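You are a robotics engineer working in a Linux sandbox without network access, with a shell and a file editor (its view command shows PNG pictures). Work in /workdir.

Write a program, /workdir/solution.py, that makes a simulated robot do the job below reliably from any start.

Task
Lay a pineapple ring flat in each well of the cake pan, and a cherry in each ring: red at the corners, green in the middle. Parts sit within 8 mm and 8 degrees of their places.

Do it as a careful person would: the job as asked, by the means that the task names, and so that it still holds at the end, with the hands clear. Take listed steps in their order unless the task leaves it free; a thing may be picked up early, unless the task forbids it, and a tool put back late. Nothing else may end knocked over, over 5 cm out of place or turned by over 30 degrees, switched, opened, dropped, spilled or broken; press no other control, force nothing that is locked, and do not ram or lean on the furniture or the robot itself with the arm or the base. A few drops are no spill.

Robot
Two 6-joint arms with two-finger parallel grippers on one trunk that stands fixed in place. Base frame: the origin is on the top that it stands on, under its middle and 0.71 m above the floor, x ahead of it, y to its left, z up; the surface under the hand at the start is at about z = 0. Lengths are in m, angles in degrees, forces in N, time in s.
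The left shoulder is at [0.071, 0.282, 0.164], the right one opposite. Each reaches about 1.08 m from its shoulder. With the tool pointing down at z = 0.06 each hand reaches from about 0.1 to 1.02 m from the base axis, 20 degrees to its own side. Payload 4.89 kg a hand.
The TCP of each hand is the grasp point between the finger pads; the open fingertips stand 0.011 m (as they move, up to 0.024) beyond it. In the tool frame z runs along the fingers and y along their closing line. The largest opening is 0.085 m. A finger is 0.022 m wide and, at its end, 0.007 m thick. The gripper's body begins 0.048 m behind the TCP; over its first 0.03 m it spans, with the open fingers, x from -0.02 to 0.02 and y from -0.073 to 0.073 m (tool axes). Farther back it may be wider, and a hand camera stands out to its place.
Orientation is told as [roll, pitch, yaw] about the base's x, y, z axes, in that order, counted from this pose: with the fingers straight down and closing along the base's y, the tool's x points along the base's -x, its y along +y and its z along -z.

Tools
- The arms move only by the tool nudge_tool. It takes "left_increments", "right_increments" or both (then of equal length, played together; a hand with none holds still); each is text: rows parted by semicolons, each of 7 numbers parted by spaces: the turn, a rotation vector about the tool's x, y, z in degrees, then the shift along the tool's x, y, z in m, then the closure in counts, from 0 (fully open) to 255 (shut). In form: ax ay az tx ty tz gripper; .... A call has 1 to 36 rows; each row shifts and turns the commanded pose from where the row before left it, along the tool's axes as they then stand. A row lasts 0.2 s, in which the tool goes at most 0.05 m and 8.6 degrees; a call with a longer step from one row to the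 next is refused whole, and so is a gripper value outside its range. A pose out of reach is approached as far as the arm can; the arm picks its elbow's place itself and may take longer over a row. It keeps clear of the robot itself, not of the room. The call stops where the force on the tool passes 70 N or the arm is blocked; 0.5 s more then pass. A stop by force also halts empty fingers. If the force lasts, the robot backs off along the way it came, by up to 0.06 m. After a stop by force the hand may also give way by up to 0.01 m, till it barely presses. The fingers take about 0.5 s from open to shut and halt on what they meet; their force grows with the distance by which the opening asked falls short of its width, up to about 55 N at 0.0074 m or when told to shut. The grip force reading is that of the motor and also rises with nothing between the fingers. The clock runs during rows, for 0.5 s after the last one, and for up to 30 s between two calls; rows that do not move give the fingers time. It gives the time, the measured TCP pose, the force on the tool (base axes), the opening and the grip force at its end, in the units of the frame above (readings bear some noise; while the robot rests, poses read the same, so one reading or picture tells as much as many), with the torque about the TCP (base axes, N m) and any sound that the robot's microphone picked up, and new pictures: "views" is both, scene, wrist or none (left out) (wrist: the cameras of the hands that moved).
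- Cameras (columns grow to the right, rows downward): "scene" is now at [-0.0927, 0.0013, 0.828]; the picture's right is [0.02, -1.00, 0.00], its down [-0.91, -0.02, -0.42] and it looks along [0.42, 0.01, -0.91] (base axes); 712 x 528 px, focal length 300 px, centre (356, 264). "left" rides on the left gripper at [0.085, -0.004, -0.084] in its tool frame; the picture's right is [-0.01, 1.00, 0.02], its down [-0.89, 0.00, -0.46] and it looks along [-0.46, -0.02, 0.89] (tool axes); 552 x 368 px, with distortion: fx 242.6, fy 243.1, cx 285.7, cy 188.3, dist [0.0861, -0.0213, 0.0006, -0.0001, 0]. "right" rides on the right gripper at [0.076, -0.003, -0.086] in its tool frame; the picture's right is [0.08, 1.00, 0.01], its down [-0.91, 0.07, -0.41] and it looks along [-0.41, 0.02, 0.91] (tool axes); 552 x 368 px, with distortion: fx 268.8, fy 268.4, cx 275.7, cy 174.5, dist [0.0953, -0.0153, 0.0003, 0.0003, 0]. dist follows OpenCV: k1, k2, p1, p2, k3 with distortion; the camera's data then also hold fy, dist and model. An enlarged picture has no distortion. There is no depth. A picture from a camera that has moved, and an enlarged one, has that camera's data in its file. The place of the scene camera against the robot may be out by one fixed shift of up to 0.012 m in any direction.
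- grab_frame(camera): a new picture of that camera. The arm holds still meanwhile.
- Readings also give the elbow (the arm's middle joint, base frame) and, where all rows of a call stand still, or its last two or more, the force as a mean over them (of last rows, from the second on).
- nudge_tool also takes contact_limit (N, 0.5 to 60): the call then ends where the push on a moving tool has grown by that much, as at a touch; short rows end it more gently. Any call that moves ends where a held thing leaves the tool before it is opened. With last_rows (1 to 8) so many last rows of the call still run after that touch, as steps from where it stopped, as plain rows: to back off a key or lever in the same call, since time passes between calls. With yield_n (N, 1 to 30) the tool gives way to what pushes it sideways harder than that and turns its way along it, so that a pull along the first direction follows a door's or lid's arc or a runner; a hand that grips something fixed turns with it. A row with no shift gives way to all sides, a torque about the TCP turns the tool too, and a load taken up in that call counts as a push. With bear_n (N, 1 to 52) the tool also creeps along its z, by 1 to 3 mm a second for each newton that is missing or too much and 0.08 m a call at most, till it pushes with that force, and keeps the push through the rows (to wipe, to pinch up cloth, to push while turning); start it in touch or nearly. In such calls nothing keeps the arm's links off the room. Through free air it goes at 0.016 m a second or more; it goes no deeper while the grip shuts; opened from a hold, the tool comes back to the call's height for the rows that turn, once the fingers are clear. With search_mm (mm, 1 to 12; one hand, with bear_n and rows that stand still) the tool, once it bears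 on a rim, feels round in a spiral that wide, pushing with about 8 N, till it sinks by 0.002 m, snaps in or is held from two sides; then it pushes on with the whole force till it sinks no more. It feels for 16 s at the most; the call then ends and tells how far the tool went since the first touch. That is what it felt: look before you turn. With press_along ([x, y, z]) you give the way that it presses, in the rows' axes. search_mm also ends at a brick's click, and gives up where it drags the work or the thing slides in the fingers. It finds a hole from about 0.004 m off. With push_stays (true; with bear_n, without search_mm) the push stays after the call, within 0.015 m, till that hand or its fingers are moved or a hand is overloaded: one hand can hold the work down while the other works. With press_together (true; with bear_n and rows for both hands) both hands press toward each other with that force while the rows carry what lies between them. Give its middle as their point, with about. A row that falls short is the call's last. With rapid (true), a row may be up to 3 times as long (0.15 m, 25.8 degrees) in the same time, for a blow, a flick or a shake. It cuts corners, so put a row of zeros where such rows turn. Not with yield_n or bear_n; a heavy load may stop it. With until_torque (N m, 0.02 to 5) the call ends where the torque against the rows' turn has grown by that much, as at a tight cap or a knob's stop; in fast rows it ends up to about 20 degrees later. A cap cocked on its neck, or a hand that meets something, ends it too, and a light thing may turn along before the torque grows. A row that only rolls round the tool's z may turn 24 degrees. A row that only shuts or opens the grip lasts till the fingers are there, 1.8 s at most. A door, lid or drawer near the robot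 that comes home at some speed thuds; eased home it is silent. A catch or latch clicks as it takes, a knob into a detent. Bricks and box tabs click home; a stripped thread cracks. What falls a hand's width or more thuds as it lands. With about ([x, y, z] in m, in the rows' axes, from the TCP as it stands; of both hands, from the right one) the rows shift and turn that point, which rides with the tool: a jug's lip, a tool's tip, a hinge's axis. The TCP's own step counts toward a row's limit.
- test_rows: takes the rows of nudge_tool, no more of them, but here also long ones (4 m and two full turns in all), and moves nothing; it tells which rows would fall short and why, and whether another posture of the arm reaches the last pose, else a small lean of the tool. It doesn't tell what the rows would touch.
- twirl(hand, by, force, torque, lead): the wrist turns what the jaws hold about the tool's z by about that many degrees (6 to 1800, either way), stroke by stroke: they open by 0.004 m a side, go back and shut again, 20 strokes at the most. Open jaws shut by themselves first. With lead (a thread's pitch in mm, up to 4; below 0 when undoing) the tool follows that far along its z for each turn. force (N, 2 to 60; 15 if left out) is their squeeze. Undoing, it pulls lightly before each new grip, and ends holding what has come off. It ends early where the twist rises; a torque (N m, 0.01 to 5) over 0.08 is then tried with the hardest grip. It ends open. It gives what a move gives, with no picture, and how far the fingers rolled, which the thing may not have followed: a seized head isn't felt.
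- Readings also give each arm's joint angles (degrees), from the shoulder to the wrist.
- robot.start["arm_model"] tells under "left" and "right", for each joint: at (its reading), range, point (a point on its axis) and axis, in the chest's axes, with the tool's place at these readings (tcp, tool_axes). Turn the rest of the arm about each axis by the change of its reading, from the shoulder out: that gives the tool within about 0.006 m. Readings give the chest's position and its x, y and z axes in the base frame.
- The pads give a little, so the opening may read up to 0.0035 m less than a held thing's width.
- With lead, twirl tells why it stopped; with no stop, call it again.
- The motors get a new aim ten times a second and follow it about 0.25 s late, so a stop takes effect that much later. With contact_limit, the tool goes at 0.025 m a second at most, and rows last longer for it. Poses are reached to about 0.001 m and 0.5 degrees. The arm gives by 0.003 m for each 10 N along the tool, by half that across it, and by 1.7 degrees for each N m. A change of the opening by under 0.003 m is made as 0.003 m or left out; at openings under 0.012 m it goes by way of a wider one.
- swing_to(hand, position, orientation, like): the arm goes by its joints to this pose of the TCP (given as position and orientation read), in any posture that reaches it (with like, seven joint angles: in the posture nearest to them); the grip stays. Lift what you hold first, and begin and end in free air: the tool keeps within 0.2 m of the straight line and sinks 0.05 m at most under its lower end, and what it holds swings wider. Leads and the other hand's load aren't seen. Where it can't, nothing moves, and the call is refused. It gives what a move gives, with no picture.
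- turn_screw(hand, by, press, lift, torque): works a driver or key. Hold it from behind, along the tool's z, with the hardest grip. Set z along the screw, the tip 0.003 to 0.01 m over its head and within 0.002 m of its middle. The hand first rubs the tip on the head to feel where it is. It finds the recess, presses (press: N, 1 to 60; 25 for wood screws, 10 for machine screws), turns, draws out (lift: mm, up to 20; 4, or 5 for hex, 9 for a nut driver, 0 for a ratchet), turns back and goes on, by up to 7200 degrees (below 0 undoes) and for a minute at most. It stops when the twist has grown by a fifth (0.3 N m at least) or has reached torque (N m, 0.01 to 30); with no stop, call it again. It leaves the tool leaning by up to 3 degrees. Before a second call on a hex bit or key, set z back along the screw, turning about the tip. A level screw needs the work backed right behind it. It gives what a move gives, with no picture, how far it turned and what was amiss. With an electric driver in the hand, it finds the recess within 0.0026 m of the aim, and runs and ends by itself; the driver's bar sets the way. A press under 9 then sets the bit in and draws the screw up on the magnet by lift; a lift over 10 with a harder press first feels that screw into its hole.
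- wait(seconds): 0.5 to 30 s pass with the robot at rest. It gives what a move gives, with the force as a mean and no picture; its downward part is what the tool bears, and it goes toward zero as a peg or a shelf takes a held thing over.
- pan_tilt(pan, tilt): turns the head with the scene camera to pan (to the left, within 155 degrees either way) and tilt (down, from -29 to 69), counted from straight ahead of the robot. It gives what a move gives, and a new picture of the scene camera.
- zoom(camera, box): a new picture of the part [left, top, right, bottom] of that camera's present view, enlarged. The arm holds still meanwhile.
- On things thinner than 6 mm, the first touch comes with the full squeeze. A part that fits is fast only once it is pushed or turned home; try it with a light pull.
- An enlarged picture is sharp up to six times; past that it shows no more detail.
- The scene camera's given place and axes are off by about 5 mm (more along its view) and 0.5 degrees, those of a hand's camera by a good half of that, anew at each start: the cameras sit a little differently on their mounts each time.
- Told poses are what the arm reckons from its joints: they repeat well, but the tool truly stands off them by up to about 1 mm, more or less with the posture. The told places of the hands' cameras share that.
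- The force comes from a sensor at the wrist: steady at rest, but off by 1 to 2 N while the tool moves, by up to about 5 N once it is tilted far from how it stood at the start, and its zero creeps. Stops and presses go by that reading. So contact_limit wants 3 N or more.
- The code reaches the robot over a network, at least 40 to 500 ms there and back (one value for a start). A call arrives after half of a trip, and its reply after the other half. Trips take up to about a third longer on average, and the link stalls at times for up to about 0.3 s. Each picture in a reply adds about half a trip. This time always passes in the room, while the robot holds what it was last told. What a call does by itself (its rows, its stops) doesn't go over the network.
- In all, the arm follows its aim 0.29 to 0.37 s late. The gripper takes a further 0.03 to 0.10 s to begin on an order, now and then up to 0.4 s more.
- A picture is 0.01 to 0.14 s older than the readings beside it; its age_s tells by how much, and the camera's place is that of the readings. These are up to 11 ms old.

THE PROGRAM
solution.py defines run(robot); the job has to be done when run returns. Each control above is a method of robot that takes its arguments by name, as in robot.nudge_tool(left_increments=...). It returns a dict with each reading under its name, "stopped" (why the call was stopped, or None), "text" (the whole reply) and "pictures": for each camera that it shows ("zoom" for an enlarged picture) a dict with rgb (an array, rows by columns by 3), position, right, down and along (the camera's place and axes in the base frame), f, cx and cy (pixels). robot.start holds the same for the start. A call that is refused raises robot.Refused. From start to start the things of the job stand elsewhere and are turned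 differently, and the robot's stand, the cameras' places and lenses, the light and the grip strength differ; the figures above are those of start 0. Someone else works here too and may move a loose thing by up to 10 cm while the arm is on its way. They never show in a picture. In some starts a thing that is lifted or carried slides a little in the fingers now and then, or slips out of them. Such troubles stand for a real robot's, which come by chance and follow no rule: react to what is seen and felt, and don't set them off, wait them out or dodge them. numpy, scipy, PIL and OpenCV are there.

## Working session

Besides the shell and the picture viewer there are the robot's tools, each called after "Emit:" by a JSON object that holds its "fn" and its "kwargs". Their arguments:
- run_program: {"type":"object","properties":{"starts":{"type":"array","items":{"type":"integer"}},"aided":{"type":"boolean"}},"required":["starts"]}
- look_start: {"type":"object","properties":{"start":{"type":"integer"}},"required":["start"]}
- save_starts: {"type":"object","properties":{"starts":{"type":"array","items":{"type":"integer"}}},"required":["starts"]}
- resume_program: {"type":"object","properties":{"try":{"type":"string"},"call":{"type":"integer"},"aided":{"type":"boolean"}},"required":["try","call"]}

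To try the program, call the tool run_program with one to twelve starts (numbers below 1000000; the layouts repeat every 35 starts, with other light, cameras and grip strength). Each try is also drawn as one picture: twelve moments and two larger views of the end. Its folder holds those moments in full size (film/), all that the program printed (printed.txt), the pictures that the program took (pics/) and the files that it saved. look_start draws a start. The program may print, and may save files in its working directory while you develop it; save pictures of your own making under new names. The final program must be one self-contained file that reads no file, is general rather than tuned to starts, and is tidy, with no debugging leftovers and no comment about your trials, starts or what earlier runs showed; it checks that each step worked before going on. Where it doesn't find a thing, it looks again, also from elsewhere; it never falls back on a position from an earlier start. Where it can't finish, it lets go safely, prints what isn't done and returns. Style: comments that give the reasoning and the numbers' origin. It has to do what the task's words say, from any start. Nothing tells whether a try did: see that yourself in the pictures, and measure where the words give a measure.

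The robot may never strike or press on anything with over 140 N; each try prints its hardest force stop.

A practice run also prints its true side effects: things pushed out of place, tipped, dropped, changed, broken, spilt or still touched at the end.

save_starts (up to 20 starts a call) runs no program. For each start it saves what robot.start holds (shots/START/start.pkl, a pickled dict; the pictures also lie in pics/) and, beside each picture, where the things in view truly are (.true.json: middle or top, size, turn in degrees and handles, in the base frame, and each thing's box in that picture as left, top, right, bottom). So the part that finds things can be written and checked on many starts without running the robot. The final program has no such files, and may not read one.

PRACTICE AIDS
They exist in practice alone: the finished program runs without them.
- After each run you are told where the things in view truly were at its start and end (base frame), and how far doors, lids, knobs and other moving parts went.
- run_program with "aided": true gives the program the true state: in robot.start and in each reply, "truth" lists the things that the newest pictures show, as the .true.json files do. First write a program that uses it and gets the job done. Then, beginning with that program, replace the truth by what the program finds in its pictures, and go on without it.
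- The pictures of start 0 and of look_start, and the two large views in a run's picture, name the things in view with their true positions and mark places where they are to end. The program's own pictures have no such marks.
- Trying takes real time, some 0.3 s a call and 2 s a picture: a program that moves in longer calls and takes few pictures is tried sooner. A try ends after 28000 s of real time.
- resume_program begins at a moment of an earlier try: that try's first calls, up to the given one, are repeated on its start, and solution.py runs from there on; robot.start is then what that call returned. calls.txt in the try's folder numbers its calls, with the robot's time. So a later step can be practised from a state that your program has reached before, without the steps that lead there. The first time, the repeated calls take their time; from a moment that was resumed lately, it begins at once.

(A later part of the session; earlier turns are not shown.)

```bash
cd /workdir/my; wc -l p*.py zz*.py; cat p1_motion.py
```

```text
  198 p1_motion.py
  450 p2_vision.py
  197 p3_plan.py
  458 p4_job.py
   74 zz_debug.py
    1 zz_drop.py
   47 zz_exp.py
 1425 total
"""Pineapple rings and cherries into the six wells of a cake pan.

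Lengths are in m, angles in degrees, forces in N. A pose is (x, y, z, yaw, lean): the hand is turned
by yaw about the vertical and leans about its closing line, so that the pads always stay upright.
"""
import itertools
from collections import namedtuple

import cv2
import numpy as np
from scipy import ndimage
from scipy.optimize import least_squares
from scipy.spatial.transform import Rotation

UP = np.array([0.0, 0.0, 1.0])

# Links of an arm, from robot.start["arm_model"]: upper arm, forearm, the hand's sideways offset from
# the first axis, the link between the wrist's axes, and from the wrist's centre to the TCP.
UPPER_ARM, FOREARM, SIDE_OFFSET, WRIST_LINK, HAND = 0.425, 0.392, 0.134, 0.100, 0.242
# The opening as read at 0 counts, and its change for each count.
WIDEST, PER_COUNT = 0.0852, 0.000334
PAD_HALF, PAD_THICK = 0.011, 0.007


class Trouble(Exception):
    """A step did not work; the job looks again and decides anew."""


class Slipped(Trouble):
    """The part is no longer between the fingers."""


def frames(poses):
    """The tool's axes (as columns) for one pose or many."""
    turn = Rotation.from_euler("ZY", np.asarray(poses, float)[..., 3:5], degrees=True)
    return turn.as_matrix() * [-1, 1, -1]


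def raised(pose, by):
    return np.asarray(pose, float) + [0, 0, by, 0, 0]


def tip_reach(opening):
    """How far the fingertips stand beyond the TCP: they swing on 57.5 mm links, 11 mm open, 24 mm shut."""
    return np.sqrt(0.0575 ** 2 - (opening / 2 - 0.0055) ** 2) - 0.033


def lowest_tip(pose, opening):
    """The height of the fingertips' lowest corner."""
    return pose[2] + (frames(pose) @ [-PAD_HALF, 0, tip_reach(opening)])[2]


def counts_for(opening):
    return int(np.clip(round((WIDEST - opening) / PER_COUNT), 0, 255))


def lost_hold(stopped):
    return bool(stopped) and "left the tool" in stopped


class Arm:
    """One arm: its commanded pose and opening, its latest readings, and its moves."""

    def __init__(self, robot, name):
        self.robot, self.name, self.reply = robot, name, robot.start
        self.base = np.add(robot.start["arm_model"][name]["point"][0], robot.start["chest position"])
        self.side = np.sign(self.base[1])
        self.counts = 0
        self.mount_error = np.zeros(6)
        self.sugar_tint = 0.0  # how red an empty well looks to its camera
        self.tray_heights = []  # as its fingertips felt them
        self.pose = np.zeros(5)
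        self.take_measured_pose()

    def read(self, what):
        return np.array(self.reply[f"{self.name}_{what}"], float)

    @property
    def opening(self):
        return WIDEST - PER_COUNT * self.counts

    def measured_axes(self):
        return Rotation.from_euler("xyz", self.read("orientation"), degrees=True).as_matrix() * [-1, 1, -1]

    def take_measured_pose(self):
        _, lean, yaw = self.read("orientation")
        yaw += 360 * round((self.pose[3] - yaw) / 360)
        self.pose = np.r_[self.read("position"), yaw, lean]
        self.axes = self.measured_axes()

    def rows(self, poses):
        """Text for nudge_tool that leads from the commanded pose through these poses."""
        rows, position, axes = [], self.pose[:3], self.axes
        for pose in poses:
            turn = Rotation.from_matrix(axes.T @ frames(pose)).as_rotvec(degrees=True)
            shift = axes.T @ (pose[:3] - position)
            rows.append(" ".join(f"{v:.6f}" for v in (*turn, *shift)) + f" {self.counts}")
            position, axes = pose[:3], frames(pose)
        return "; ".join(rows)

    def steps(self, way, stride=0.04, turn=8.0, ease=(0.4,)):
        """Cut a way into rows, with a short one at each corner so that nothing is jerked."""
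        poses, start = [], self.pose
        for end in np.asarray(way, float):
            change = end - start
            size = max(np.linalg.norm(change[:3]) / stride, np.linalg.norm(change[3:]) / turn)
            if size > 1e-3:
                shares = np.r_[ease, np.ones(int(np.ceil(size - 2 * sum(ease)))), ease]
                poses += [start + change * share for share in np.cumsum(shares) / shares.sum()]
            start = end
        return poses

    def note(self, reply, goal):
        """Keep track of the commanded pose, from which the next rows count. Returns why the call ended early."""
        self.reply = reply
        self.pose, self.axes = np.array(goal, float), frames(goal)
        askew = np.degrees(Rotation.from_matrix(self.axes.T @ self.measured_axes()).magnitude())
        miss = np.linalg.norm(self.read("position") - self.pose[:3])
        # The arm settles within 1 mm and 0.5 degrees; a larger miss means that the reckoning has drifted.
        if askew > 0.6:
            self.take_measured_pose()
        elif reply["stopped"] or miss > 0.001:
            self.pose[:3] = self.read("position")
        short = miss > (0.002 if "out of reach" in reply["text"] else 0.015) or askew > 3
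        return reply["stopped"] or (f"the {self.name} arm fell short" if short else None)

    def move(self, way, stride=0.04, opening=None, look=False, **options):
        """Move along a way. Returns why it ended early, or None."""
        if opening is not None:
            self.counts = counts_for(opening)
        poses = self.steps(way, stride)
        # Rows at rest let the arm, which lags 0.37 s, settle before the picture.
        poses += [poses[-1] if poses else self.pose] * 2
        while poses:
            part, poses = poses[:36], poses[36:]
            views = "wrist" if look and not poses else "none"
            reply = self.robot.nudge_tool(**{f"{self.name}_increments": self.rows(part)}, views=views, **options)
            if stopped := self.note(reply, part[-1]):
                return stopped
        return None

    def follow(self, way, **options):
        """Move along a way on which nothing should stop the arm."""
        if stopped := self.move(way, **options):
            raise Trouble(stopped)

    def touch_down(self, goal, stride=0.002):
        """Go over a pose and slowly down to it. Returns the height at which the fingertips met something, or None."""
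        for _ in range(4):
            stopped = self.move([np.r_[goal[:2], self.pose[2], goal[3:]], goal], stride, contact_limit=3)
            if not lost_hold(stopped):
                break
        return lowest_tip(np.r_[self.read("position"), goal[3:]], self.opening) if stopped else None

    def settle(self, goal):
        """Take up the last millimetre by which the arm stops beside a pose."""
        for _ in range(3):
            miss = goal[:3] - self.read("position")
            if np.linalg.norm(miss) > 0.0005:
                self.move([self.pose + [*miss * 0.7, 0, 0]])

    def pinch(self, opening, run_up):
        """Close to this opening from one that is wider by run_up, as the jaws make no step under 3 mm.

        Returns the grip's reading.
        """
        self.counts = counts_for(opening)
        rows = [f"0 0 0 0 0 0 {counts}" for counts in [counts_for(opening + run_up)] * 2 + [self.counts] * 2]
        self.reply = self.robot.nudge_tool(**{f"{self.name}_increments": "; ".join(rows)})
        if self.reply["stopped"]:
            self.move([])
        return float(self.read("grasp_force"))

    def can_follow(self, way):
        """Ask the robot whether the arm gets along this way without meeting itself."""
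        for stride in (0.05, 0.08, 0.12, 0.2, 0.4):
            if len(poses := self.steps(way, stride, 300 * stride, ease=())) <= 36:
                break
        if not poses:
            return True
        try:
            return "fall short" not in self.robot.test_rows(**{f"{self.name}_increments": self.rows(poses)})["text"]
        except self.robot.Refused:
            return False


def move_together(arms, ways, views="none"):
    """Both arms follow their ways in the same calls."""
    steps = [arm.steps(way) for arm, way in zip(arms, ways)]
    count = max(map(len, steps)) + 2
    steps = [poses + [np.array(way[-1], float)] * (count - len(poses)) for poses, way in zip(steps, ways)]
    for first in range(0, count, 36):
        parts = [poses[first:first + 36] for poses in steps]
        rows = {f"{arm.name}_increments": arm.rows(part) for arm, part in zip(arms, parts)}
        reply = arms[0].robot.nudge_tool(**rows, views=views if first + 36 >= count else "none")
        for stopped in [arm.note(reply, part[-1]) for arm, part in zip(arms, parts)]:
            if stopped:
                raise Trouble(stopped)
```

```bash
cd /workdir/my; cat p2_vision.py
```

```text
# --------------------------------------------------------------------------------------------- seeing

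# The kit changes size as a whole, so its widths are told as shares of the distance between two wells
# (measured in enlarged pictures). They only start the fits; the real sizes are measured.
RIM, RING, CHERRY = 0.4545, 0.306, 0.107  # radii
HOLE = 0.415  # of the ring's radius
RING_HEIGHT, CHERRY_HEIGHT = 0.445, 0.65  # of a well's depth
GRID = np.array([(i, j) for i in (-1, 0, 1) for j in (-0.5, 0.5)])
PAN_HALF = np.array([1.73, 1.05])


class View:
    """A picture with the camera's place; for a hand camera, also the hand's pose and what its fingers hide."""

    def __init__(self, picture, arm=None):
        self.picture, self.arm = picture, arm
        self.told_axes = Rotation.from_matrix([picture[k] for k in ("right", "down", "along")]).as_matrix()
        self.image = cv2.GaussianBlur(picture["rgb"].astype(np.float32), (0, 0), 0.7)
        self.focal = np.array([picture["f"], picture.get("fy", picture["f"])])
        self.middle = np.array([picture["cx"], picture["cy"]]) - 0.5
        self.lens = np.array(picture.get("dist", np.zeros(5)), float)
        self.clear = np.zeros(self.image.shape[:2], np.uint8)
        self.clear[3:-3, 3:-3] = 1
        self.correct(arm.mount_error if arm else np.zeros(6))
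        if arm:
            self.tcp, self.tool, self.opening = arm.read("position"), arm.measured_axes(), float(arm.read("width"))
            self.hide_fingers()

    def correct(self, error):
        """Apply the mount's error: a shift and a rotation vector (radians), in the camera's axes."""
        self.position = self.picture["position"] + error[:3] @ self.told_axes
        self.axes = Rotation.from_rotvec(error[3:]).as_matrix() @ self.told_axes

    def hide(self, points):
        corners = np.clip(self.project(points), -2000, 2000).astype(np.int32)
        cv2.fillConvexPoly(self.clear, cv2.convexHull(corners), 0)

    def hide_fingers(self):
        """Cross-sections (half width, inner y, outer y, z) of a finger and its links, 2 mm oversize."""
        gap, tip = self.opening / 2 - 0.0015, tip_reach(self.opening) + 0.002
        pad = [(0.013, gap, gap + 0.012, tip), (0.013, gap, gap + 0.023, tip - 0.04)]
        links = [(0.018, gap, gap + 0.03, tip - 0.036), (0.022, 0.008, 0.082, -0.06)]
        for side, part in itertools.product((-1, 1), (pad, links)):
            corners = [(x, side * y, z) for half, *ys, z in part for x in (-half, half) for y in ys]
            self.hide(self.tcp + np.array(corners) @ self.tool.T)

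    def project(self, points):
        seen = (points - self.position) @ self.axes.T
        depth = np.maximum(seen[..., 2], 1e-3)
        x, y = seen[..., 0] / depth, seen[..., 1] / depth
        k1, k2, p1, p2, _ = self.lens
        x, y = np.clip(x, -4, 4), np.clip(y, -4, 4)
        r2 = np.minimum(x * x + y * y, 3.0)  # the lens model folds back outside the picture
        grow = 1 + k1 * r2 + k2 * r2 * r2
        bent = [x * grow + 2 * p1 * x * y + p2 * (r2 + 2 * x * x), y * grow + p1 * (r2 + 2 * y * y) + 2 * p2 * x * y]
        return np.stack(bent, -1) * self.focal + self.middle

    def on_level(self, pixel, z):
        """The point at height z that a pixel shows, or None if its ray does not lead down."""
        bent = ((pixel - self.middle) / self.focal).reshape(1, 1, 2)
        ray = np.r_[cv2.undistortPoints(bent, np.eye(3), self.lens).ravel(), 1] @ self.axes
        return self.position + ray * (z - self.position[2]) / ray[2] if ray[2] < -0.2 else None

    def colours(self, pixels):
        return cv2.remap(self.image, pixels.astype(np.float32), None, cv2.INTER_LINEAR, borderMode=cv2.BORDER_REPLICATE)

    def shows(self, pixels):
        rows, columns = self.clear.shape
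        spot = np.clip(np.rint(pixels), 0, [columns - 1, rows - 1]).astype(int)
        return self.clear[spot[..., 1], spot[..., 0]] > 0

    def from_above(self, spots, z):
        """The picture redrawn on a level grid, as logarithms so that light and colour cast drop out of edges."""
        pixels = self.project(np.dstack([spots, np.full(spots.shape[:2], z)]))
        return np.log(self.colours(pixels) + 10), self.shows(pixels)


def level_grid(low, high, cell):
    return np.stack(np.meshgrid(*(np.arange(a, b, cell) for a, b in zip(low, high)), indexing="ij"), -1)


def turned(points, yaw):
    c, s = np.cos(np.radians(yaw)), np.sin(np.radians(yaw))
    return np.asarray(points) @ np.array([[c, s], [-s, c]])


def apart(a, b):
    """Distance as seen from above."""
    return np.linalg.norm(np.asarray(a)[..., :2] - np.asarray(b)[..., :2], axis=-1)


def tint(rgb, kind):
    """How strongly a colour is that of a part: about 1 for the part, 0 or less for steel."""
    r, g, b = np.moveaxis(np.log(rgb + 10), -1, 0)
    if kind == "red":
        return 1.3 * (r - g - 0.3 * np.maximum(g - b, 0) - 0.2)
    if kind == "green":
        return 1.5 * np.minimum(g - r, g - b + 0.2)
    return 1.5 * (g - b) - 2.5 * np.maximum(np.abs(r - g - 0.12) - 0.15, 0)


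def circle(centre, radius, count=48):
    """Points, tangents and outward directions of a level circle."""
    angle = np.linspace(0, 2 * np.pi, count, endpoint=False)
    outward = np.c_[np.cos(angle), np.sin(angle), np.zeros(count)]
    return centre + radius * outward, np.cross(UP, outward), outward


def find_edges(view, points, tangents, reach):
    """For each point of an outline, the strongest change of colour within reach pixels across it."""
    pixels = view.project(points)
    along = view.project(points + 1e-4 * tangents) - pixels
    along /= np.linalg.norm(along, axis=1, keepdims=True) + 1e-12
    across = along[:, ::-1] * [1, -1]
    offsets = np.arange(-reach - 1, reach + 1.01, 0.5)
    line = pixels[:, None] + offsets[:, None] * across[:, None]
    profile = sum(view.colours(line + k * along[:, None]) for k in (-1, 0, 1)) / 3
    change = np.linalg.norm(profile[:, 2:] - profile[:, :-2], axis=2)
    best = change[:, 1:-1].argmax(1) + 1
    before, peak, after = (change[np.arange(len(points)), best + k] for k in (-1, 0, 1))
    offset = offsets[best + 1] + 0.25 * np.clip((after - before) / (2 * peak - before - after + 1e-6), -1, 1)
    contrast = peak / (profile.mean((1, 2)) + 20)
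    # Grain alone gives a contrast of about 0.03; a slope that still rises at the window's end is no edge.
    weight = np.clip((contrast - 0.03) / 0.09, 0, 1) * (peak >= np.maximum(before, after))
    return pixels + offset[:, None] * across, across, weight


def fit_outline(outline, guess, spread, reaches=(5, 3, 2)):
    """Fit a model to the edges in the pictures.

    outline(values) lists (view, points, tangents, visible); spread says how far each value may stray from
    its guess (0 holds it). Returns the values and the share of the visible outline that lies on an edge.
    """
    guess, spread = np.array(guess, float), np.array(spread, float)
    free = np.diag(spread)[spread > 0]
    strayed, support = np.zeros(len(free)), 0.0
    for reach in reaches:
        parts = outline(guess + strayed @ free)
        visible = np.concatenate([part[3] for part in parts])
        if visible.sum() < 10:
            return guess, 0.0
        found = [find_edges(view, points, tangents, reach) for view, points, tangents, _ in parts]
        edge, across, weight = (np.concatenate(column)[visible] for column in zip(*found))

        def misses(s):
            pixels = np.concatenate([view.project(points) for view, points, *_ in outline(guess + s @ free)])
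            return ((pixels[visible] - edge) * across).sum(1)

        def residuals(s):
            # Cauchy weighting, so that shadows, glints and neighbours do not pull the fit.
            miss = misses(s) / (reach / 4)
            return np.r_[weight * np.sign(miss) * np.sqrt(np.log1p(miss ** 2)), s]

        strayed = least_squares(residuals, strayed, method="lm", max_nfev=12 * (len(free) + 1), ftol=1e-4).x
        support = np.mean((np.abs(misses(strayed)) < 1.0) & (weight > 0.1))
    return guess + strayed @ free, support


def circle_evidence(view, spots, z, radii):
    """For each radius: how well the edges round each spot follow a circle (up to 1), and the share in view."""
    cell = spots[1, 0, 0] - spots[0, 0, 0]
    image, shown = view.from_above(spots, z)
    dx, dy = np.gradient(cv2.GaussianBlur(image, (0, 0), 0.8), axis=(0, 1))
    energy = (dx * dx + dy * dy).sum(2)
    scale = shown / (energy + 3 * np.median(energy[shown]) + 1e-6) if shown.any() else 0 * energy
    # Doubling the edge's angle makes light-on-dark and dark-on-light count alike.
    cos2, sin2 = (dx * dx - dy * dy).sum(2) * scale, 2 * (dx * dy).sum(2) * scale
    for radius in radii:
        size = int(radius / cell) + 3
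        x, y = np.mgrid[-size:size + 1, -size:size + 1]
        band = np.exp(-(np.hypot(x, y) - radius / cell) ** 2)
        angle = 2 * np.arctan2(y, x)
        sums = [cv2.filter2D(a.astype(np.float32), -1, b * band / band.sum(), borderType=cv2.BORDER_CONSTANT)
                for a, b in ((cos2, np.cos(angle)), (sin2, np.sin(angle)), (shown, 1))]
        yield sums[0] + sums[1], sums[2]


def peaks(score, least, width):
    """Indices of the local maxima above least, the best first."""
    found = np.argwhere((score > least) & (score == cv2.dilate(score, np.ones((width, width), np.uint8))))
    return found[np.argsort(-score[tuple(found.T)])]


class Pan:
    """The pan's middle, the height of its top, its turn, the distance between wells and a rim's radius."""

    def __init__(self, values):
        self.values = np.array(values, float)
        self.centre, (self.top, self.yaw, self.pitch, self.rim) = self.values[:3], self.values[2:]
        self.wells = self.centre + np.c_[turned(GRID * self.pitch, self.yaw), np.zeros(6)]

    def outline(self, view):
        points, tangents, _ = circle(self.wells[:, None], self.rim)
        points = points.reshape(-1, 3)
        return view, points, np.tile(tangents, (6, 1)), view.shows(view.project(points))

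    def fitted(self, views, spread, reaches=(5, 3, 2)):
        values, support = fit_outline(lambda v: [Pan(v).outline(view) for view in views], self.values, spread, reaches)
        return Pan(values), support

    def well_at(self, point):
        distance = apart(self.wells, point)
        return int(distance.argmin()) if distance.min() < self.rim else None

    def outside(self, points):
        """How far points lie beyond the pan's edge; below 0 over the pan."""
        local = turned(np.asarray(points)[..., :2] - self.centre[:2], -self.yaw)
        return (np.abs(local) - PAN_HALF * self.pitch).max(-1)

    def gap(self, points):
        """About how far points are from the pan's metal. A well narrows by 0.3 mm for each mm of depth."""
        depth = self.top - points[..., 2]
        in_well = self.rim - 0.3 * depth - apart(points[..., None, :], self.wells).min(-1)
        return np.max([-depth, self.outside(points), in_well], 0)

    def hides(self, view, points):
        """Whether the line of sight to each point passes through the pan's top sheet."""
        share = (self.top - points[:, 2:]) / (view.position[2] - points[:, 2:])
        through = points + share * (view.position - points)
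        open_well = apart(through[:, None], self.wells).min(1) < self.rim - 0.002
        return (share[:, 0] > 0.005) & (self.outside(through) < 0.002) & ~open_well


def search_pan(views, low, high, top, pitches):
    """The best grid of two by three rims in this area of the table, or None."""
    cell = 0.0025
    spots = level_grid(low, high, cell)
    yaws = np.arange(0, 180, 2.0)
    best, best_score = None, 0.0
    evidence = [circle_evidence(view, spots, top, RIM * np.array(pitches)) for view in views]
    for pitch, *found in zip(pitches, *evidence):
        # A rim that should be in view and is not counts against a grid; one out of view counts nothing.
        score = sum(cv2.dilate(rims, np.ones((2, 2))) - 0.25 * shown for rims, shown in found)
        score /= np.maximum(sum(shown for _, shown in found), 1)
        nodes = np.array([turned(GRID * pitch / cell, yaw) for yaw in yaws])
        for well, place in itertools.product(peaks(score, 0.1, 9)[:6], range(6)):
            middles = well - nodes[:, place]
            cells = np.moveaxis(middles[:, None] + nodes, -1, 0)
            totals = ndimage.map_coordinates(score, cells, order=1).sum(1)
            if totals.max() > best_score:
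                k, best_score = totals.argmax(), totals.max()
                best = Pan([*(spots[0, 0] + middles[k] * cell), top, yaws[k], pitch, RIM * pitch])
    return best


def calibrate(views, pan):
    """Find how a hand camera really sits, from pictures of the pan taken with the hand turned.

    The pan must come out at one place in all of them. That leaves only the camera's height on the hand
    open. Returns the mount's error, the pan, and how well they fit.
    """
    def outline(values):
        for view in views:
            view.correct(values[:6])
        return [Pan(values[6:]).outline(view) for view in views]

    spread = [0.005] * 6 + [0.01, 0.01, 0.02, 3, 0.005, 0.003]
    values, support = fit_outline(outline, np.r_[np.zeros(6), pan.values], spread, (12, 8, 5, 3, 2))
    return values[:6], Pan(values[6:]), support


class Part:
    """A ring or a cherry: its middle, radius and height, and its tilt as a rotation vector (radians)."""

    def __init__(self, kind, values, support=0.0):
        self.kind, self.values, self.support = kind, np.r_[values, 0.0, 0.0][:7], support
        self.place, (self.radius, self.height) = self.values[:3], self.values[3:5]
        self.axes = cv2.Rodrigues(np.r_[self.values[5:], 0])[0]
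        self.tilt = np.degrees(np.hypot(*self.values[5:]))
        self.is_ring = kind == "ring"
        self.foot, self.top = self.place[2] - self.height / 2, self.place[2] + self.height / 2

    def moved_to(self, place):
        return Part(self.kind, [*place, *self.values[3:]], self.support)

    def ring_edges(self, eye):
        height = 0.78 * self.height  # its edges are rounded, so they show a little inside its faces
        for radius, sign in ((self.radius, 1), (self.radius * HOLE, -1)):
            top, tangents, outward = circle(UP * height / 2, radius, 48 if sign > 0 else 24)
            bottom = top - height * UP
            sight = eye - top
            # The angle under which the wall shows. Under 0.03 rad (8 pixels) its two edges get mixed up.
            wall = sign * height * (sight * outward).sum(1) / (sight * sight).sum(1)
            yield top, tangents, (wall < 0.003) | (wall > 0.03)
            through = bottom + (eye - bottom) * height / (eye[2] + height / 2)
            yield bottom, tangents, (wall > 0.03) & (sign * (apart(through, UP) - radius) > 0)

    def cherry_edges(self, eye):
        # A cherry is nearly a ball, a little flattened: its outline is that of a ball in stretched space.
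        size = np.array([self.radius, self.radius, self.height / 2])
        eye = eye / size
        facing = Rotation.from_euler("ZY", [np.arctan2(eye[1], eye[0]), np.arctan2(apart(eye, UP), eye[2])])
        _, tangents, outward = circle(np.zeros(3), 1, 32)
        points = eye / (eye @ eye) + np.sqrt(max(1 - 1 / (eye @ eye), 0)) * facing.apply(outward)
        yield points * size, facing.apply(tangents), np.ones(32, bool)

    def outline(self, view, pan=None):
        eye = (view.position - self.place) @ self.axes
        edges = self.ring_edges(eye) if self.is_ring else self.cherry_edges(eye)
        points, tangents, visible = (np.concatenate(column) for column in zip(*edges))
        points, tangents = self.place + points @ self.axes.T, tangents @ self.axes.T
        visible = visible & view.shows(view.project(points))
        return view, points, tangents, visible & ~pan.hides(view, points) if pan else visible

    def fitted(self, views, pan=None, z=0.0, radius=0.0, tilt=0.0, reaches=(5, 3, 2)):
        """Fit to the pictures; z, radius and tilt say how far those may stray."""
        spread = [0.005, 0.005, z, radius, 0] + [np.radians(tilt) * self.is_ring] * 2
        values, support = fit_outline(lambda v: [Part(self.kind, v).outline(view, pan) for view in views],
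                                      self.values, spread, reaches)
        return Part(self.kind, values, support)

    def tint_in(self, view):
        """How strongly the part's face has its colour in this picture."""
        middle = UP * self.height / 2 * self.is_ring
        shares = (0.6, 0.8) if self.is_ring else (0.3, 0.6)
        points = np.concatenate([circle(middle, self.radius * share, 16)[0] for share in shares])
        pixels = view.project(self.place + points @ self.axes.T)
        shown = view.shows(pixels)
        return np.median(tint(view.colours(pixels[None])[0], self.kind)[shown]) if shown.sum() >= 6 else 0.0


def disc_mean(image, shown, inner, outer):
    """Mean of what is in view between two radii (in cells) round each spot, and the share in view."""
    size = int(outer) + 1
    distance = np.hypot(*np.mgrid[-size:size + 1, -size:size + 1])
    band = ((distance >= inner) & (distance <= outer)).astype(np.float32)
    total, share = (cv2.filter2D(a.astype(np.float32), -1, band / band.sum(), borderType=cv2.BORDER_CONSTANT)
                    for a in (image * shown, shown))
    return total / np.maximum(share, 0.3), share


def search_parts(view, like, low, high, pan=None):
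    """All parts of the kind, size and level of like that one picture shows in this area."""
    cell = 0.0015
    spots = level_grid(low, high, cell)
    z, radius = like.top if like.is_ring else like.place[2], like.radius / cell
    image, shown = view.from_above(spots, z)
    colour = np.clip(tint(np.exp(image) - 10, like.kind), 0, 0.7) / 0.7
    if like.is_ring:
        # Some tables are as yellow as a ring, so shape leads and colour only has to agree.
        sizes = like.radius * np.array([0.95, 1, 1.05])
        outer, inner = (circle_evidence(view, spots, z, sizes * share) for share in (1, HOLE))
        score = np.max([np.minimum(a[0], b[0]) + 0.5 * np.maximum(a[0], b[0]) for a, b in zip(outer, inner)], 0)
        score *= np.clip(disc_mean(colour, shown, 0.55 * radius, 0.85 * radius)[0] * 3, 0, 1)
        least = 0.45
    else:
        score = disc_mean(colour, shown, 0, radius)[0] - disc_mean(colour, shown, 1.5 * radius, 2.1 * radius)[0]
        least = 0.35
    parts = []
    for index in peaks(score, least, 2 * int(radius) + 1)[:16]:
        part = like.moved_to([*spots[tuple(index)], like.place[2]]).fitted([view], pan, radius=0.001)
        alone = all(apart(part.place, other.place) > like.radius for other in parts)
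        if alone and part.support > 0.45 and abs(part.radius / like.radius - 1) < 0.2:
            parts.append(part)
    return parts


def gather_parts(views, like, low, high, pan):
    """The parts that two or more pictures agree on, lying anywhere from the table up to the pan's top."""
    sightings = [(view, part) for view in views for part in search_parts(view, like, low, high, pan)]
    heights = like.place[2] + np.arange(-0.01, 0.042, 0.002)[:, None]
    parts = []
    while len(sightings) > 1:
        rays = np.array([view.position + (part.place - view.position) * (heights - view.position[2])
                         / (part.place[2] - view.position[2]) for view, part in sightings])
        misses = apart(rays[:, None], rays[None])
        votes = np.exp(-(misses / 0.004) ** 2).sum(1)
        best, level = np.unravel_index(votes.argmax(), votes.shape)
        agree = misses[best, :, level] < 0.006
        witnesses = [view for (view, _), agrees in zip(sightings, agree) if agrees]
        sightings = [sighting for sighting, agrees in zip(sightings, agree) if not agrees]
        if len(witnesses) < 2:
            break
        flat, tilted = (like.moved_to(rays[best, level]).fitted(witnesses, pan, z=0.005, radius=0.0003, tilt=tilt)
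                        for tilt in (0, 10))
        part = tilted if tilted.support > flat.support + 0.1 else flat
        alone = all(np.linalg.norm(part.place - other.place) > 0.7 * like.height for _, other in parts)
        if alone and part.support > 0.55 and abs(part.radius / like.radius - 1) < 0.15:
            parts.append((len(witnesses) * part.support, part))
    return [part for _, part in sorted(parts, key=lambda pair: -pair[0])]


def table_edges(views, z):
    """The table's right, back and left edge, each as an outward direction and a distance from the origin.

    They are the straight lines, square to each other, along which the colour changes for the longest way.
    """
    cell = 0.004
    spots = level_grid((-0.15, -0.95), (1.0, 0.95), cell)
    change, seen = np.zeros((3, *spots.shape[:2])), np.zeros(spots.shape[:2])
    for view in views:
        image, shown = view.from_above(spots, z)
        # Mostly hue, since shadows and grain change the brightness.
        image = cv2.GaussianBlur(image - 0.75 * image.mean(2, keepdims=True), (0, 0), 1.5)
        dx, dy = np.gradient(image, axis=(0, 1))
        tensor = np.array([(dx * dx).sum(2), (dx * dy).sum(2), (dy * dy).sum(2)])
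        change += shown * tensor / (tensor[0] + tensor[2] + 0.015 ** 2)
        seen += shown

    def best_line(heading, distances, lengths):
        normal, along = turned([[1, 0], [0, 1]], heading)
        line = distances[:, None, None] * normal + lengths[:, None] * along
        cells = np.moveaxis((line - spots[0, 0]) / cell, -1, 0)
        c, s = np.cos(np.radians(2 * heading)), np.sin(np.radians(2 * heading))
        total, count = (ndimage.map_coordinates(a, cells, order=1).sum(1)
                        for a in (c * (change[0] - change[2]) + 2 * s * change[1], seen))
        score = total / (count + len(lengths))
        return score.max(), normal, distances[score.argmax()]

    # The arms stand on the table, 0.42 m to each side.
    sideways, ahead, depth = np.arange(0.43, 0.85, 0.003), np.arange(0.55, 0.95, 0.003), np.arange(-0.05, 0.65, cell)
    options = [[best_line(yaw - 90, sideways, depth), best_line(yaw, ahead, np.arange(-0.55, 0.55, cell)),
                best_line(yaw + 90, sideways, -depth)] for yaw in np.arange(-25, 25.1, 0.5)]
    return [line[1:] for line in max(options, key=lambda lines: sum(line[0] for line in lines))]


def tall_points(views):
    """Points on things that stand over 5 cm high, by matching pictures of one camera level by level."""
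    levels = np.r_[np.arange(-0.015, 0.14, 0.005), np.arange(0.14, 0.30, 0.003)]
    found = []

    def mean(image):
        return cv2.blur(image, (7, 7))

    for view in views:
        pixels = np.stack(np.meshgrid(*(np.arange(0, n, 2.0) for n in view.clear.shape[::-1])), -1)
        flat = cv2.undistortPoints(((pixels - view.middle) / view.focal).reshape(-1, 1, 2), np.eye(3), view.lens)
        rays = (np.c_[flat[:, 0], np.ones(len(flat))] @ view.axes).reshape(*pixels.shape[:2], 3).astype(np.float32)
        rays /= np.minimum(rays[..., 2:], -0.2)
        own = np.log(view.colours(pixels).sum(2) + 30)
        own_spread = mean(own * own) - mean(own) ** 2
        likeness = np.zeros((len(levels), *own.shape), np.float32)
        witnesses = np.zeros_like(likeness)
        for (k, z), other in itertools.product(enumerate(levels), views):
            if other is not view:
                there = other.project(view.position + rays * (z - view.position[2]))
                shown = mean(other.shows(there).astype(np.float32)) > 0.99
                its = np.log(other.colours(there).sum(2) + 30)
                together = mean(own * its) - mean(own) * mean(its)
                likeness[k] += shown * 2 * together / (own_spread + mean(its * its) - mean(its) ** 2 + 0.03 ** 2)
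                witnesses[k] += shown
        likeness /= np.maximum(witnesses, 1.3)
        height = levels[likeness.argmax(0)]
        low = levels < 0.05
        sure = (likeness.max(0) > 0.72) & (likeness.max(0) > likeness[low].max(0) + 0.2) & (witnesses[low].min(0) > 0)
        sure &= mean(view.shows(pixels).astype(np.float32)) > 0.99
        found.append((view.position + rays * (height[..., None] - view.position[2]))[sure])
    return found
```

```bash
cd /workdir/my; cat p3_plan.py
```

```text
# ------------------------------------------------------------------------------------------- planning

# Balls that cover a hand, as (x, y, z, radius) in the tool's axes: fingers, knuckles, camera, then
# the gripper's body up to the wrist.
HAND_BALLS = np.array([(0, -0.035, -0.015, 0.018), (0, 0.035, -0.015, 0.018), (0, -0.05, -0.06, 0.024),
                       (0, 0.05, -0.06, 0.024), (0.082, 0, -0.095, 0.03), (0, 0, -0.1, 0.042),
                       (0, 0, -0.15, 0.042), (0, 0, -0.2, 0.042), (0, 0, -0.27, 0.05)])
RADII = np.r_[HAND_BALLS[:, 3], 0.05, 0.045, 0.06, 0.06]  # with both ends of the wrist's and the elbow's barrel
PARKED = (0.46, 0.22, 0.55, 0, 0)  # the idle hand waits above the working one's wrist


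def mirrored(pose, arm):
    """A pose of the left hand, as it applies to this arm."""
    return np.multiply(pose, [1, arm.side, 1, arm.side, 1])


def shortfall(clearance, wanted):
    """A cost: 0 with the wanted clearance, 1 at a touch, and more beyond."""
    return np.maximum(1 - clearance / wanted, 0) ** 2


def from_segment(points, start, end):
    """For each pose, the distances of its points from its segment."""
    points, line = points - start[:, None], (end - start)[:, None]
    share = np.clip((points * line).sum(2) / (line * line).sum(2), 0, 1)
    return np.linalg.norm(points - share[..., None] * line, axis=2)


def posture(arm, poses):
    """For each pose: the middles of the balls that cover the arm, its heading, its shoulder and its stretch."""
    axes = frames(poses)
    hand = poses[:, None, :3] + HAND_BALLS[:, :3] @ axes.transpose(0, 2, 1)
    centre = poses[:, :3] - HAND * axes[..., 2] - arm.base
    swing = np.arcsin(SIDE_OFFSET / np.maximum(apart(centre, UP), SIDE_OFFSET))
    heading = np.arctan2(centre[:, 1], centre[:, 0]) + arm.side * swing
    ahead = np.c_[np.cos(heading), np.sin(heading), 0 * heading]
    inward = arm.side * np.cross(ahead, UP)
    link = arm.side * np.cross(inward, axes[..., 2])
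    wrist = centre - WRIST_LINK * link / np.linalg.norm(link, axis=1, keepdims=True)
    reach = (wrist * ahead).sum(1)
    stretch = np.hypot(reach, wrist[:, 2])
    bend = (UPPER_ARM ** 2 + stretch ** 2 - FOREARM ** 2) / (2 * UPPER_ARM * stretch)
    rise = (np.arctan2(wrist[:, 2], reach) + np.arccos(np.clip(bend, -1, 1)))[:, None]
    elbow = UPPER_ARM * (np.cos(rise) * ahead + np.sin(rise) * UP)
    joints = np.stack([wrist, wrist - 0.147 * inward, elbow + 0.027 * inward, elbow + 0.147 * inward], 1)
    return np.concatenate([hand, arm.base + joints], 1), np.degrees(heading), arm.base + 0.138 * inward, stretch


def pad_point(part, aside, lean):
    """Where the part's middle lies in the hand, when it is taken this far aside from the pads' middle.

    A ring's side is round, so the pads reach half way from its middle to its foot. A cherry topples if it
    falls more than 2 mm, and the fingers do not fit into a ring: it is taken just a ring's height over its foot.
    """
    aside, lean = np.broadcast_arrays(aside, np.radians(lean))
    edge = np.stack([aside, 0 * aside, 0 * aside + tip_reach(2 * part.radius)], -1)
    if part.is_ring:
        return edge - UP * part.height / 4
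    hanging = (RING_HEIGHT / CHERRY_HEIGHT - 0.5) * part.height + (PAD_HALF + aside) * np.sin(lean)
    return edge + hanging[..., None] * np.stack([-np.sin(lean), 0 * lean, np.cos(lean)], -1)


def around(pose, margin):
    return [np.add(pose, [x, y, 0, 0, 0]) for x, y in ((margin, 0), (0, margin), (-margin, 0), (0, -margin), (0, 0))]


def pose_for(place, in_hand, attitude):
    """The pose with this yaw and lean that brings a point of the hand to a place."""
    attitude = np.asarray(attitude, float)
    pose = np.concatenate([np.zeros((*attitude.shape[:-1], 3)), attitude], -1)
    pose[..., :3] = place - (frames(pose) @ in_hand[..., None])[..., 0]
    return pose


class Room:
    """What the arms have to keep off: the walls round the table, the things on it, and the robot itself."""

    CELL, LOW, HIGH = 0.01, (-0.3, -1.0), (1.2, 1.0)

    def __init__(self, arms, edges, tall):
        self.arms, self.edges = arms, edges
        self.spots = level_grid(self.LOW, self.HIGH, self.CELL)
        # Tops are seldom matched, so what shows above 5 cm is taken as a jar of 13 cm, and what shows
        # above a jar as high as the leaflet, 30 cm. Two pictures must agree, as single ones have specks.
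        self.taken = {}
        for seen_above, height in ((0.05, 0.13), (0.145, 0.3)):
            marks = [self.marked(points[points[:, 2] >= seen_above]) for points in tall]
            witnesses = sum(ndimage.maximum_filter(mark, 3).astype(int) for mark in marks)
            self.taken[height] = np.any(marks, 0) & (witnesses >= 2)
        self.to_things, self.to_work = {}, None

    def marked(self, points):
        edges = [np.r_[line, line[-1] + self.CELL] - self.CELL / 2 for line in (self.spots[:, 0, 0], self.spots[0, :, 1])]
        return np.histogram2d(points[:, 0], points[:, 1], edges)[0] >= 2

    def note_work(self, pan, parts):
        """Nothing tall stands on the pan or among the parts; nearer than 0.2 m only the robot itself was seen."""
        work = pan.outside(self.spots) < 0.015
        for part in parts:
            work |= apart(self.spots, part.place) < part.radius + 0.03
        self.to_work = ndimage.distance_transform_edt(~work) * self.CELL
        for height, taken in self.taken.items():
            taken = taken & ~work & (self.spots[..., 0] > 0.2)
            taken[-1, -1] = True
            self.to_things[height] = (ndimage.distance_transform_edt(~taken) - 0.5) * self.CELL

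    def cost(self, arm, poses):
        """How crowded the arm is in each pose: under about 1 it has room, from about 10 on it touches."""
        balls, heading, shoulder, stretch = posture(arm, poses)
        other = self.arms[arm is self.arms[0]]
        other_balls, _, other_shoulder, _ = posture(other, mirrored(PARKED, other)[None])
        hand, size, z = balls[:, :len(HAND_BALLS)], HAND_BALLS[:, 3], balls[..., 2]

        # The robot keeps its hands this far from its upper arms, their feet and the head's post, and it
        # cannot fold an arm tighter than this (measured with test_rows, which has the last word).
        own = [from_segment(hand, shoulder, balls[:, -1]) - 0.097,
               from_segment(hand, other_shoulder, other_balls[:, -1]) - 0.097, apart(hand, UP) - 0.03]
        own += [from_segment(hand, foot[None] * [1, 1, 0], foot[None]) - 0.085 for foot in (arm.base, other.base)]
        cost = 10 * shortfall((np.array(own) - size).min((0, 2)), 0.015)
        folded = np.min([stretch - 0.155, 0.8 - stretch, apart(hand[:, -1], arm.base) - 0.19], 0)
        cost += 10 * shortfall(folded, 0.015)
        cost += 10 * shortfall(170 - np.abs(poses[:, 3] - heading), 20)
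        between = np.linalg.norm(balls[:, :, None] - other_balls, axis=3) - RADII[:, None] - RADII
        cost += 10 * shortfall(between.min((1, 2)), 0.06)

        # Walls stand right at the table's right and back edge; at its left there is only a counter.
        for (normal, distance), height in zip(self.edges, (np.inf, np.inf, 0.25)):
            clearance = np.maximum(distance - balls[..., :2] @ normal, z - height) - RADII
            cost += 10 * shortfall(clearance.min(1), 0.04)

        cells = np.moveaxis((balls[..., :2] - self.LOW) / self.CELL, -1, 0)
        unknown = ndimage.map_coordinates(self.to_work, cells, order=1, mode="nearest")
        for height, to_things in self.to_things.items():
            aside = ndimage.map_coordinates(to_things, cells, order=1, mode="nearest")
            cost += 10 * shortfall((np.hypot(aside, np.maximum(z - height, 0)) - RADII).min(1), 0.04)
            # Glass may have been missed, so the hand's low parts had better stay over the work.
            cost += 5 * (unknown * (z - RADII < height)).max(1) * (1 if height < 0.2 else 0.3)
        return cost

    def ways(self, arm, start, goal):
        """Ways from one pose to another, the freest, lowest and shortest first, each with its cost."""
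        ways = []
        detours = ((0, 0), (0.07, 0), (0.14, 0), (-0.07, 0), (0, 0.07), (0, -0.07))
        for level, detour, turn in itertools.product((0, 0.18, 0.35), detours, (0.5, 0, 1)):
            up, over = (raised(pose, max(level - pose[2], 0)) for pose in (start, goal))
            middle = np.r_[(up[:3] + over[:3]) / 2 + (*detour, 0), up[3:] + turn * (over[3:] - up[3:])]
            ways.append([start, up, middle, over, goal])
        ways = np.array(ways)
        legs = np.diff(ways, axis=1)
        samples = ways[:, :-1, None] + legs[:, :, None] * np.linspace(0, 1, 8)[1:, None]
        crowding = self.cost(arm, samples.reshape(-1, 5)).reshape(len(ways), -1)
        length = np.maximum(np.linalg.norm(legs[..., :3], axis=2), np.linalg.norm(legs[..., 3:], axis=2) / 1000).sum(1)
        cost = crowding.max(1) + crowding.mean(1) + 4 * length
        return [(ways[k, 1:], crowding[k].max()) for k in np.argsort(cost, kind="stable")]

    def free_way(self, arm, start, goal, before=(), after=()):
        """The best way that the robot confirms, when it comes between the given poses; or None."""
        ways = self.ways(arm, start, goal)
        bearable = [way for way, crowding in ways if crowding < max(6, ways[0][1] + 1)]
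        # Neighbours in the ranking fail alike, so the trials are spread over it.
        for rank in (0, 1, 3, 7, 15, 30):
            if rank < len(bearable) and arm.can_follow([*before, *bearable[rank], *after]):
                return bearable[rank]
        return None


def finger_room(poses, opening, others, pan):
    """For each pose, the gap between the fingertips and the nearest other part or the pan."""
    tip = tip_reach(opening)
    # A finger is about 4 mm thicker 15 mm above its tip.
    corners = np.array([(x, side * (opening / 2 + y), tip - up) for x in (-PAD_HALF, 0, PAD_HALF) for side in (-1, 1)
                        for y, up in ((0, 0), (PAD_THICK, 0), (PAD_THICK + 0.004, 0.015))])
    points = poses[:, None, :3] + corners @ frames(poses).transpose(0, 2, 1)
    gaps = [np.maximum(apart(points, part.place) - part.radius, points[..., 2] - part.top) for part in others]
    return np.min(gaps + [pan.gap(points)], axis=(0, 2))


def fit_fingers(part, attitudes, others, pan):
    """For each attitude, the best way for the fingers round a part: its cost, the part's place in the hand,
    and how much wider than the part they come down.
    """
    # A leaning pad takes the part nearer to its low corner, so that this corner stays off what lies below.
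    lean = attitudes[:, 1]
    usual = np.interp(lean, (0, 10, 20), (0, -0.003, -0.006) if part.is_ring else (0, -0.006, -0.008))
    choices = np.array(list(itertools.product((0, -0.003, -0.006, -0.008, 0.004, 0.008), (0.01, 0.0045))))
    costs = []
    for aside, clearance in choices:
        poses = pose_for(part.place, pad_point(part, aside, lean), attitudes)
        room = finger_room(poses, 2 * part.radius + clearance, others, pan)
        too_low = np.maximum(aside - usual, 0) * np.sin(np.radians(lean))
        costs.append(6 * np.sqrt(shortfall(room, 0.005)) + 200 * np.abs(aside - usual) + 3000 * too_low + (clearance < 0.01))
    aside, clearance = choices[np.argmin(costs, 0)].T
    # A tilted ring is taken across its level diameter.
    slope = np.abs(np.cross(frames(poses)[..., 1], np.r_[part.values[5:], 0])[:, 2]) * (part.tilt > 8)
    return np.min(costs, 0) + 20 * slope, pad_point(part, aside, lean), clearance
```

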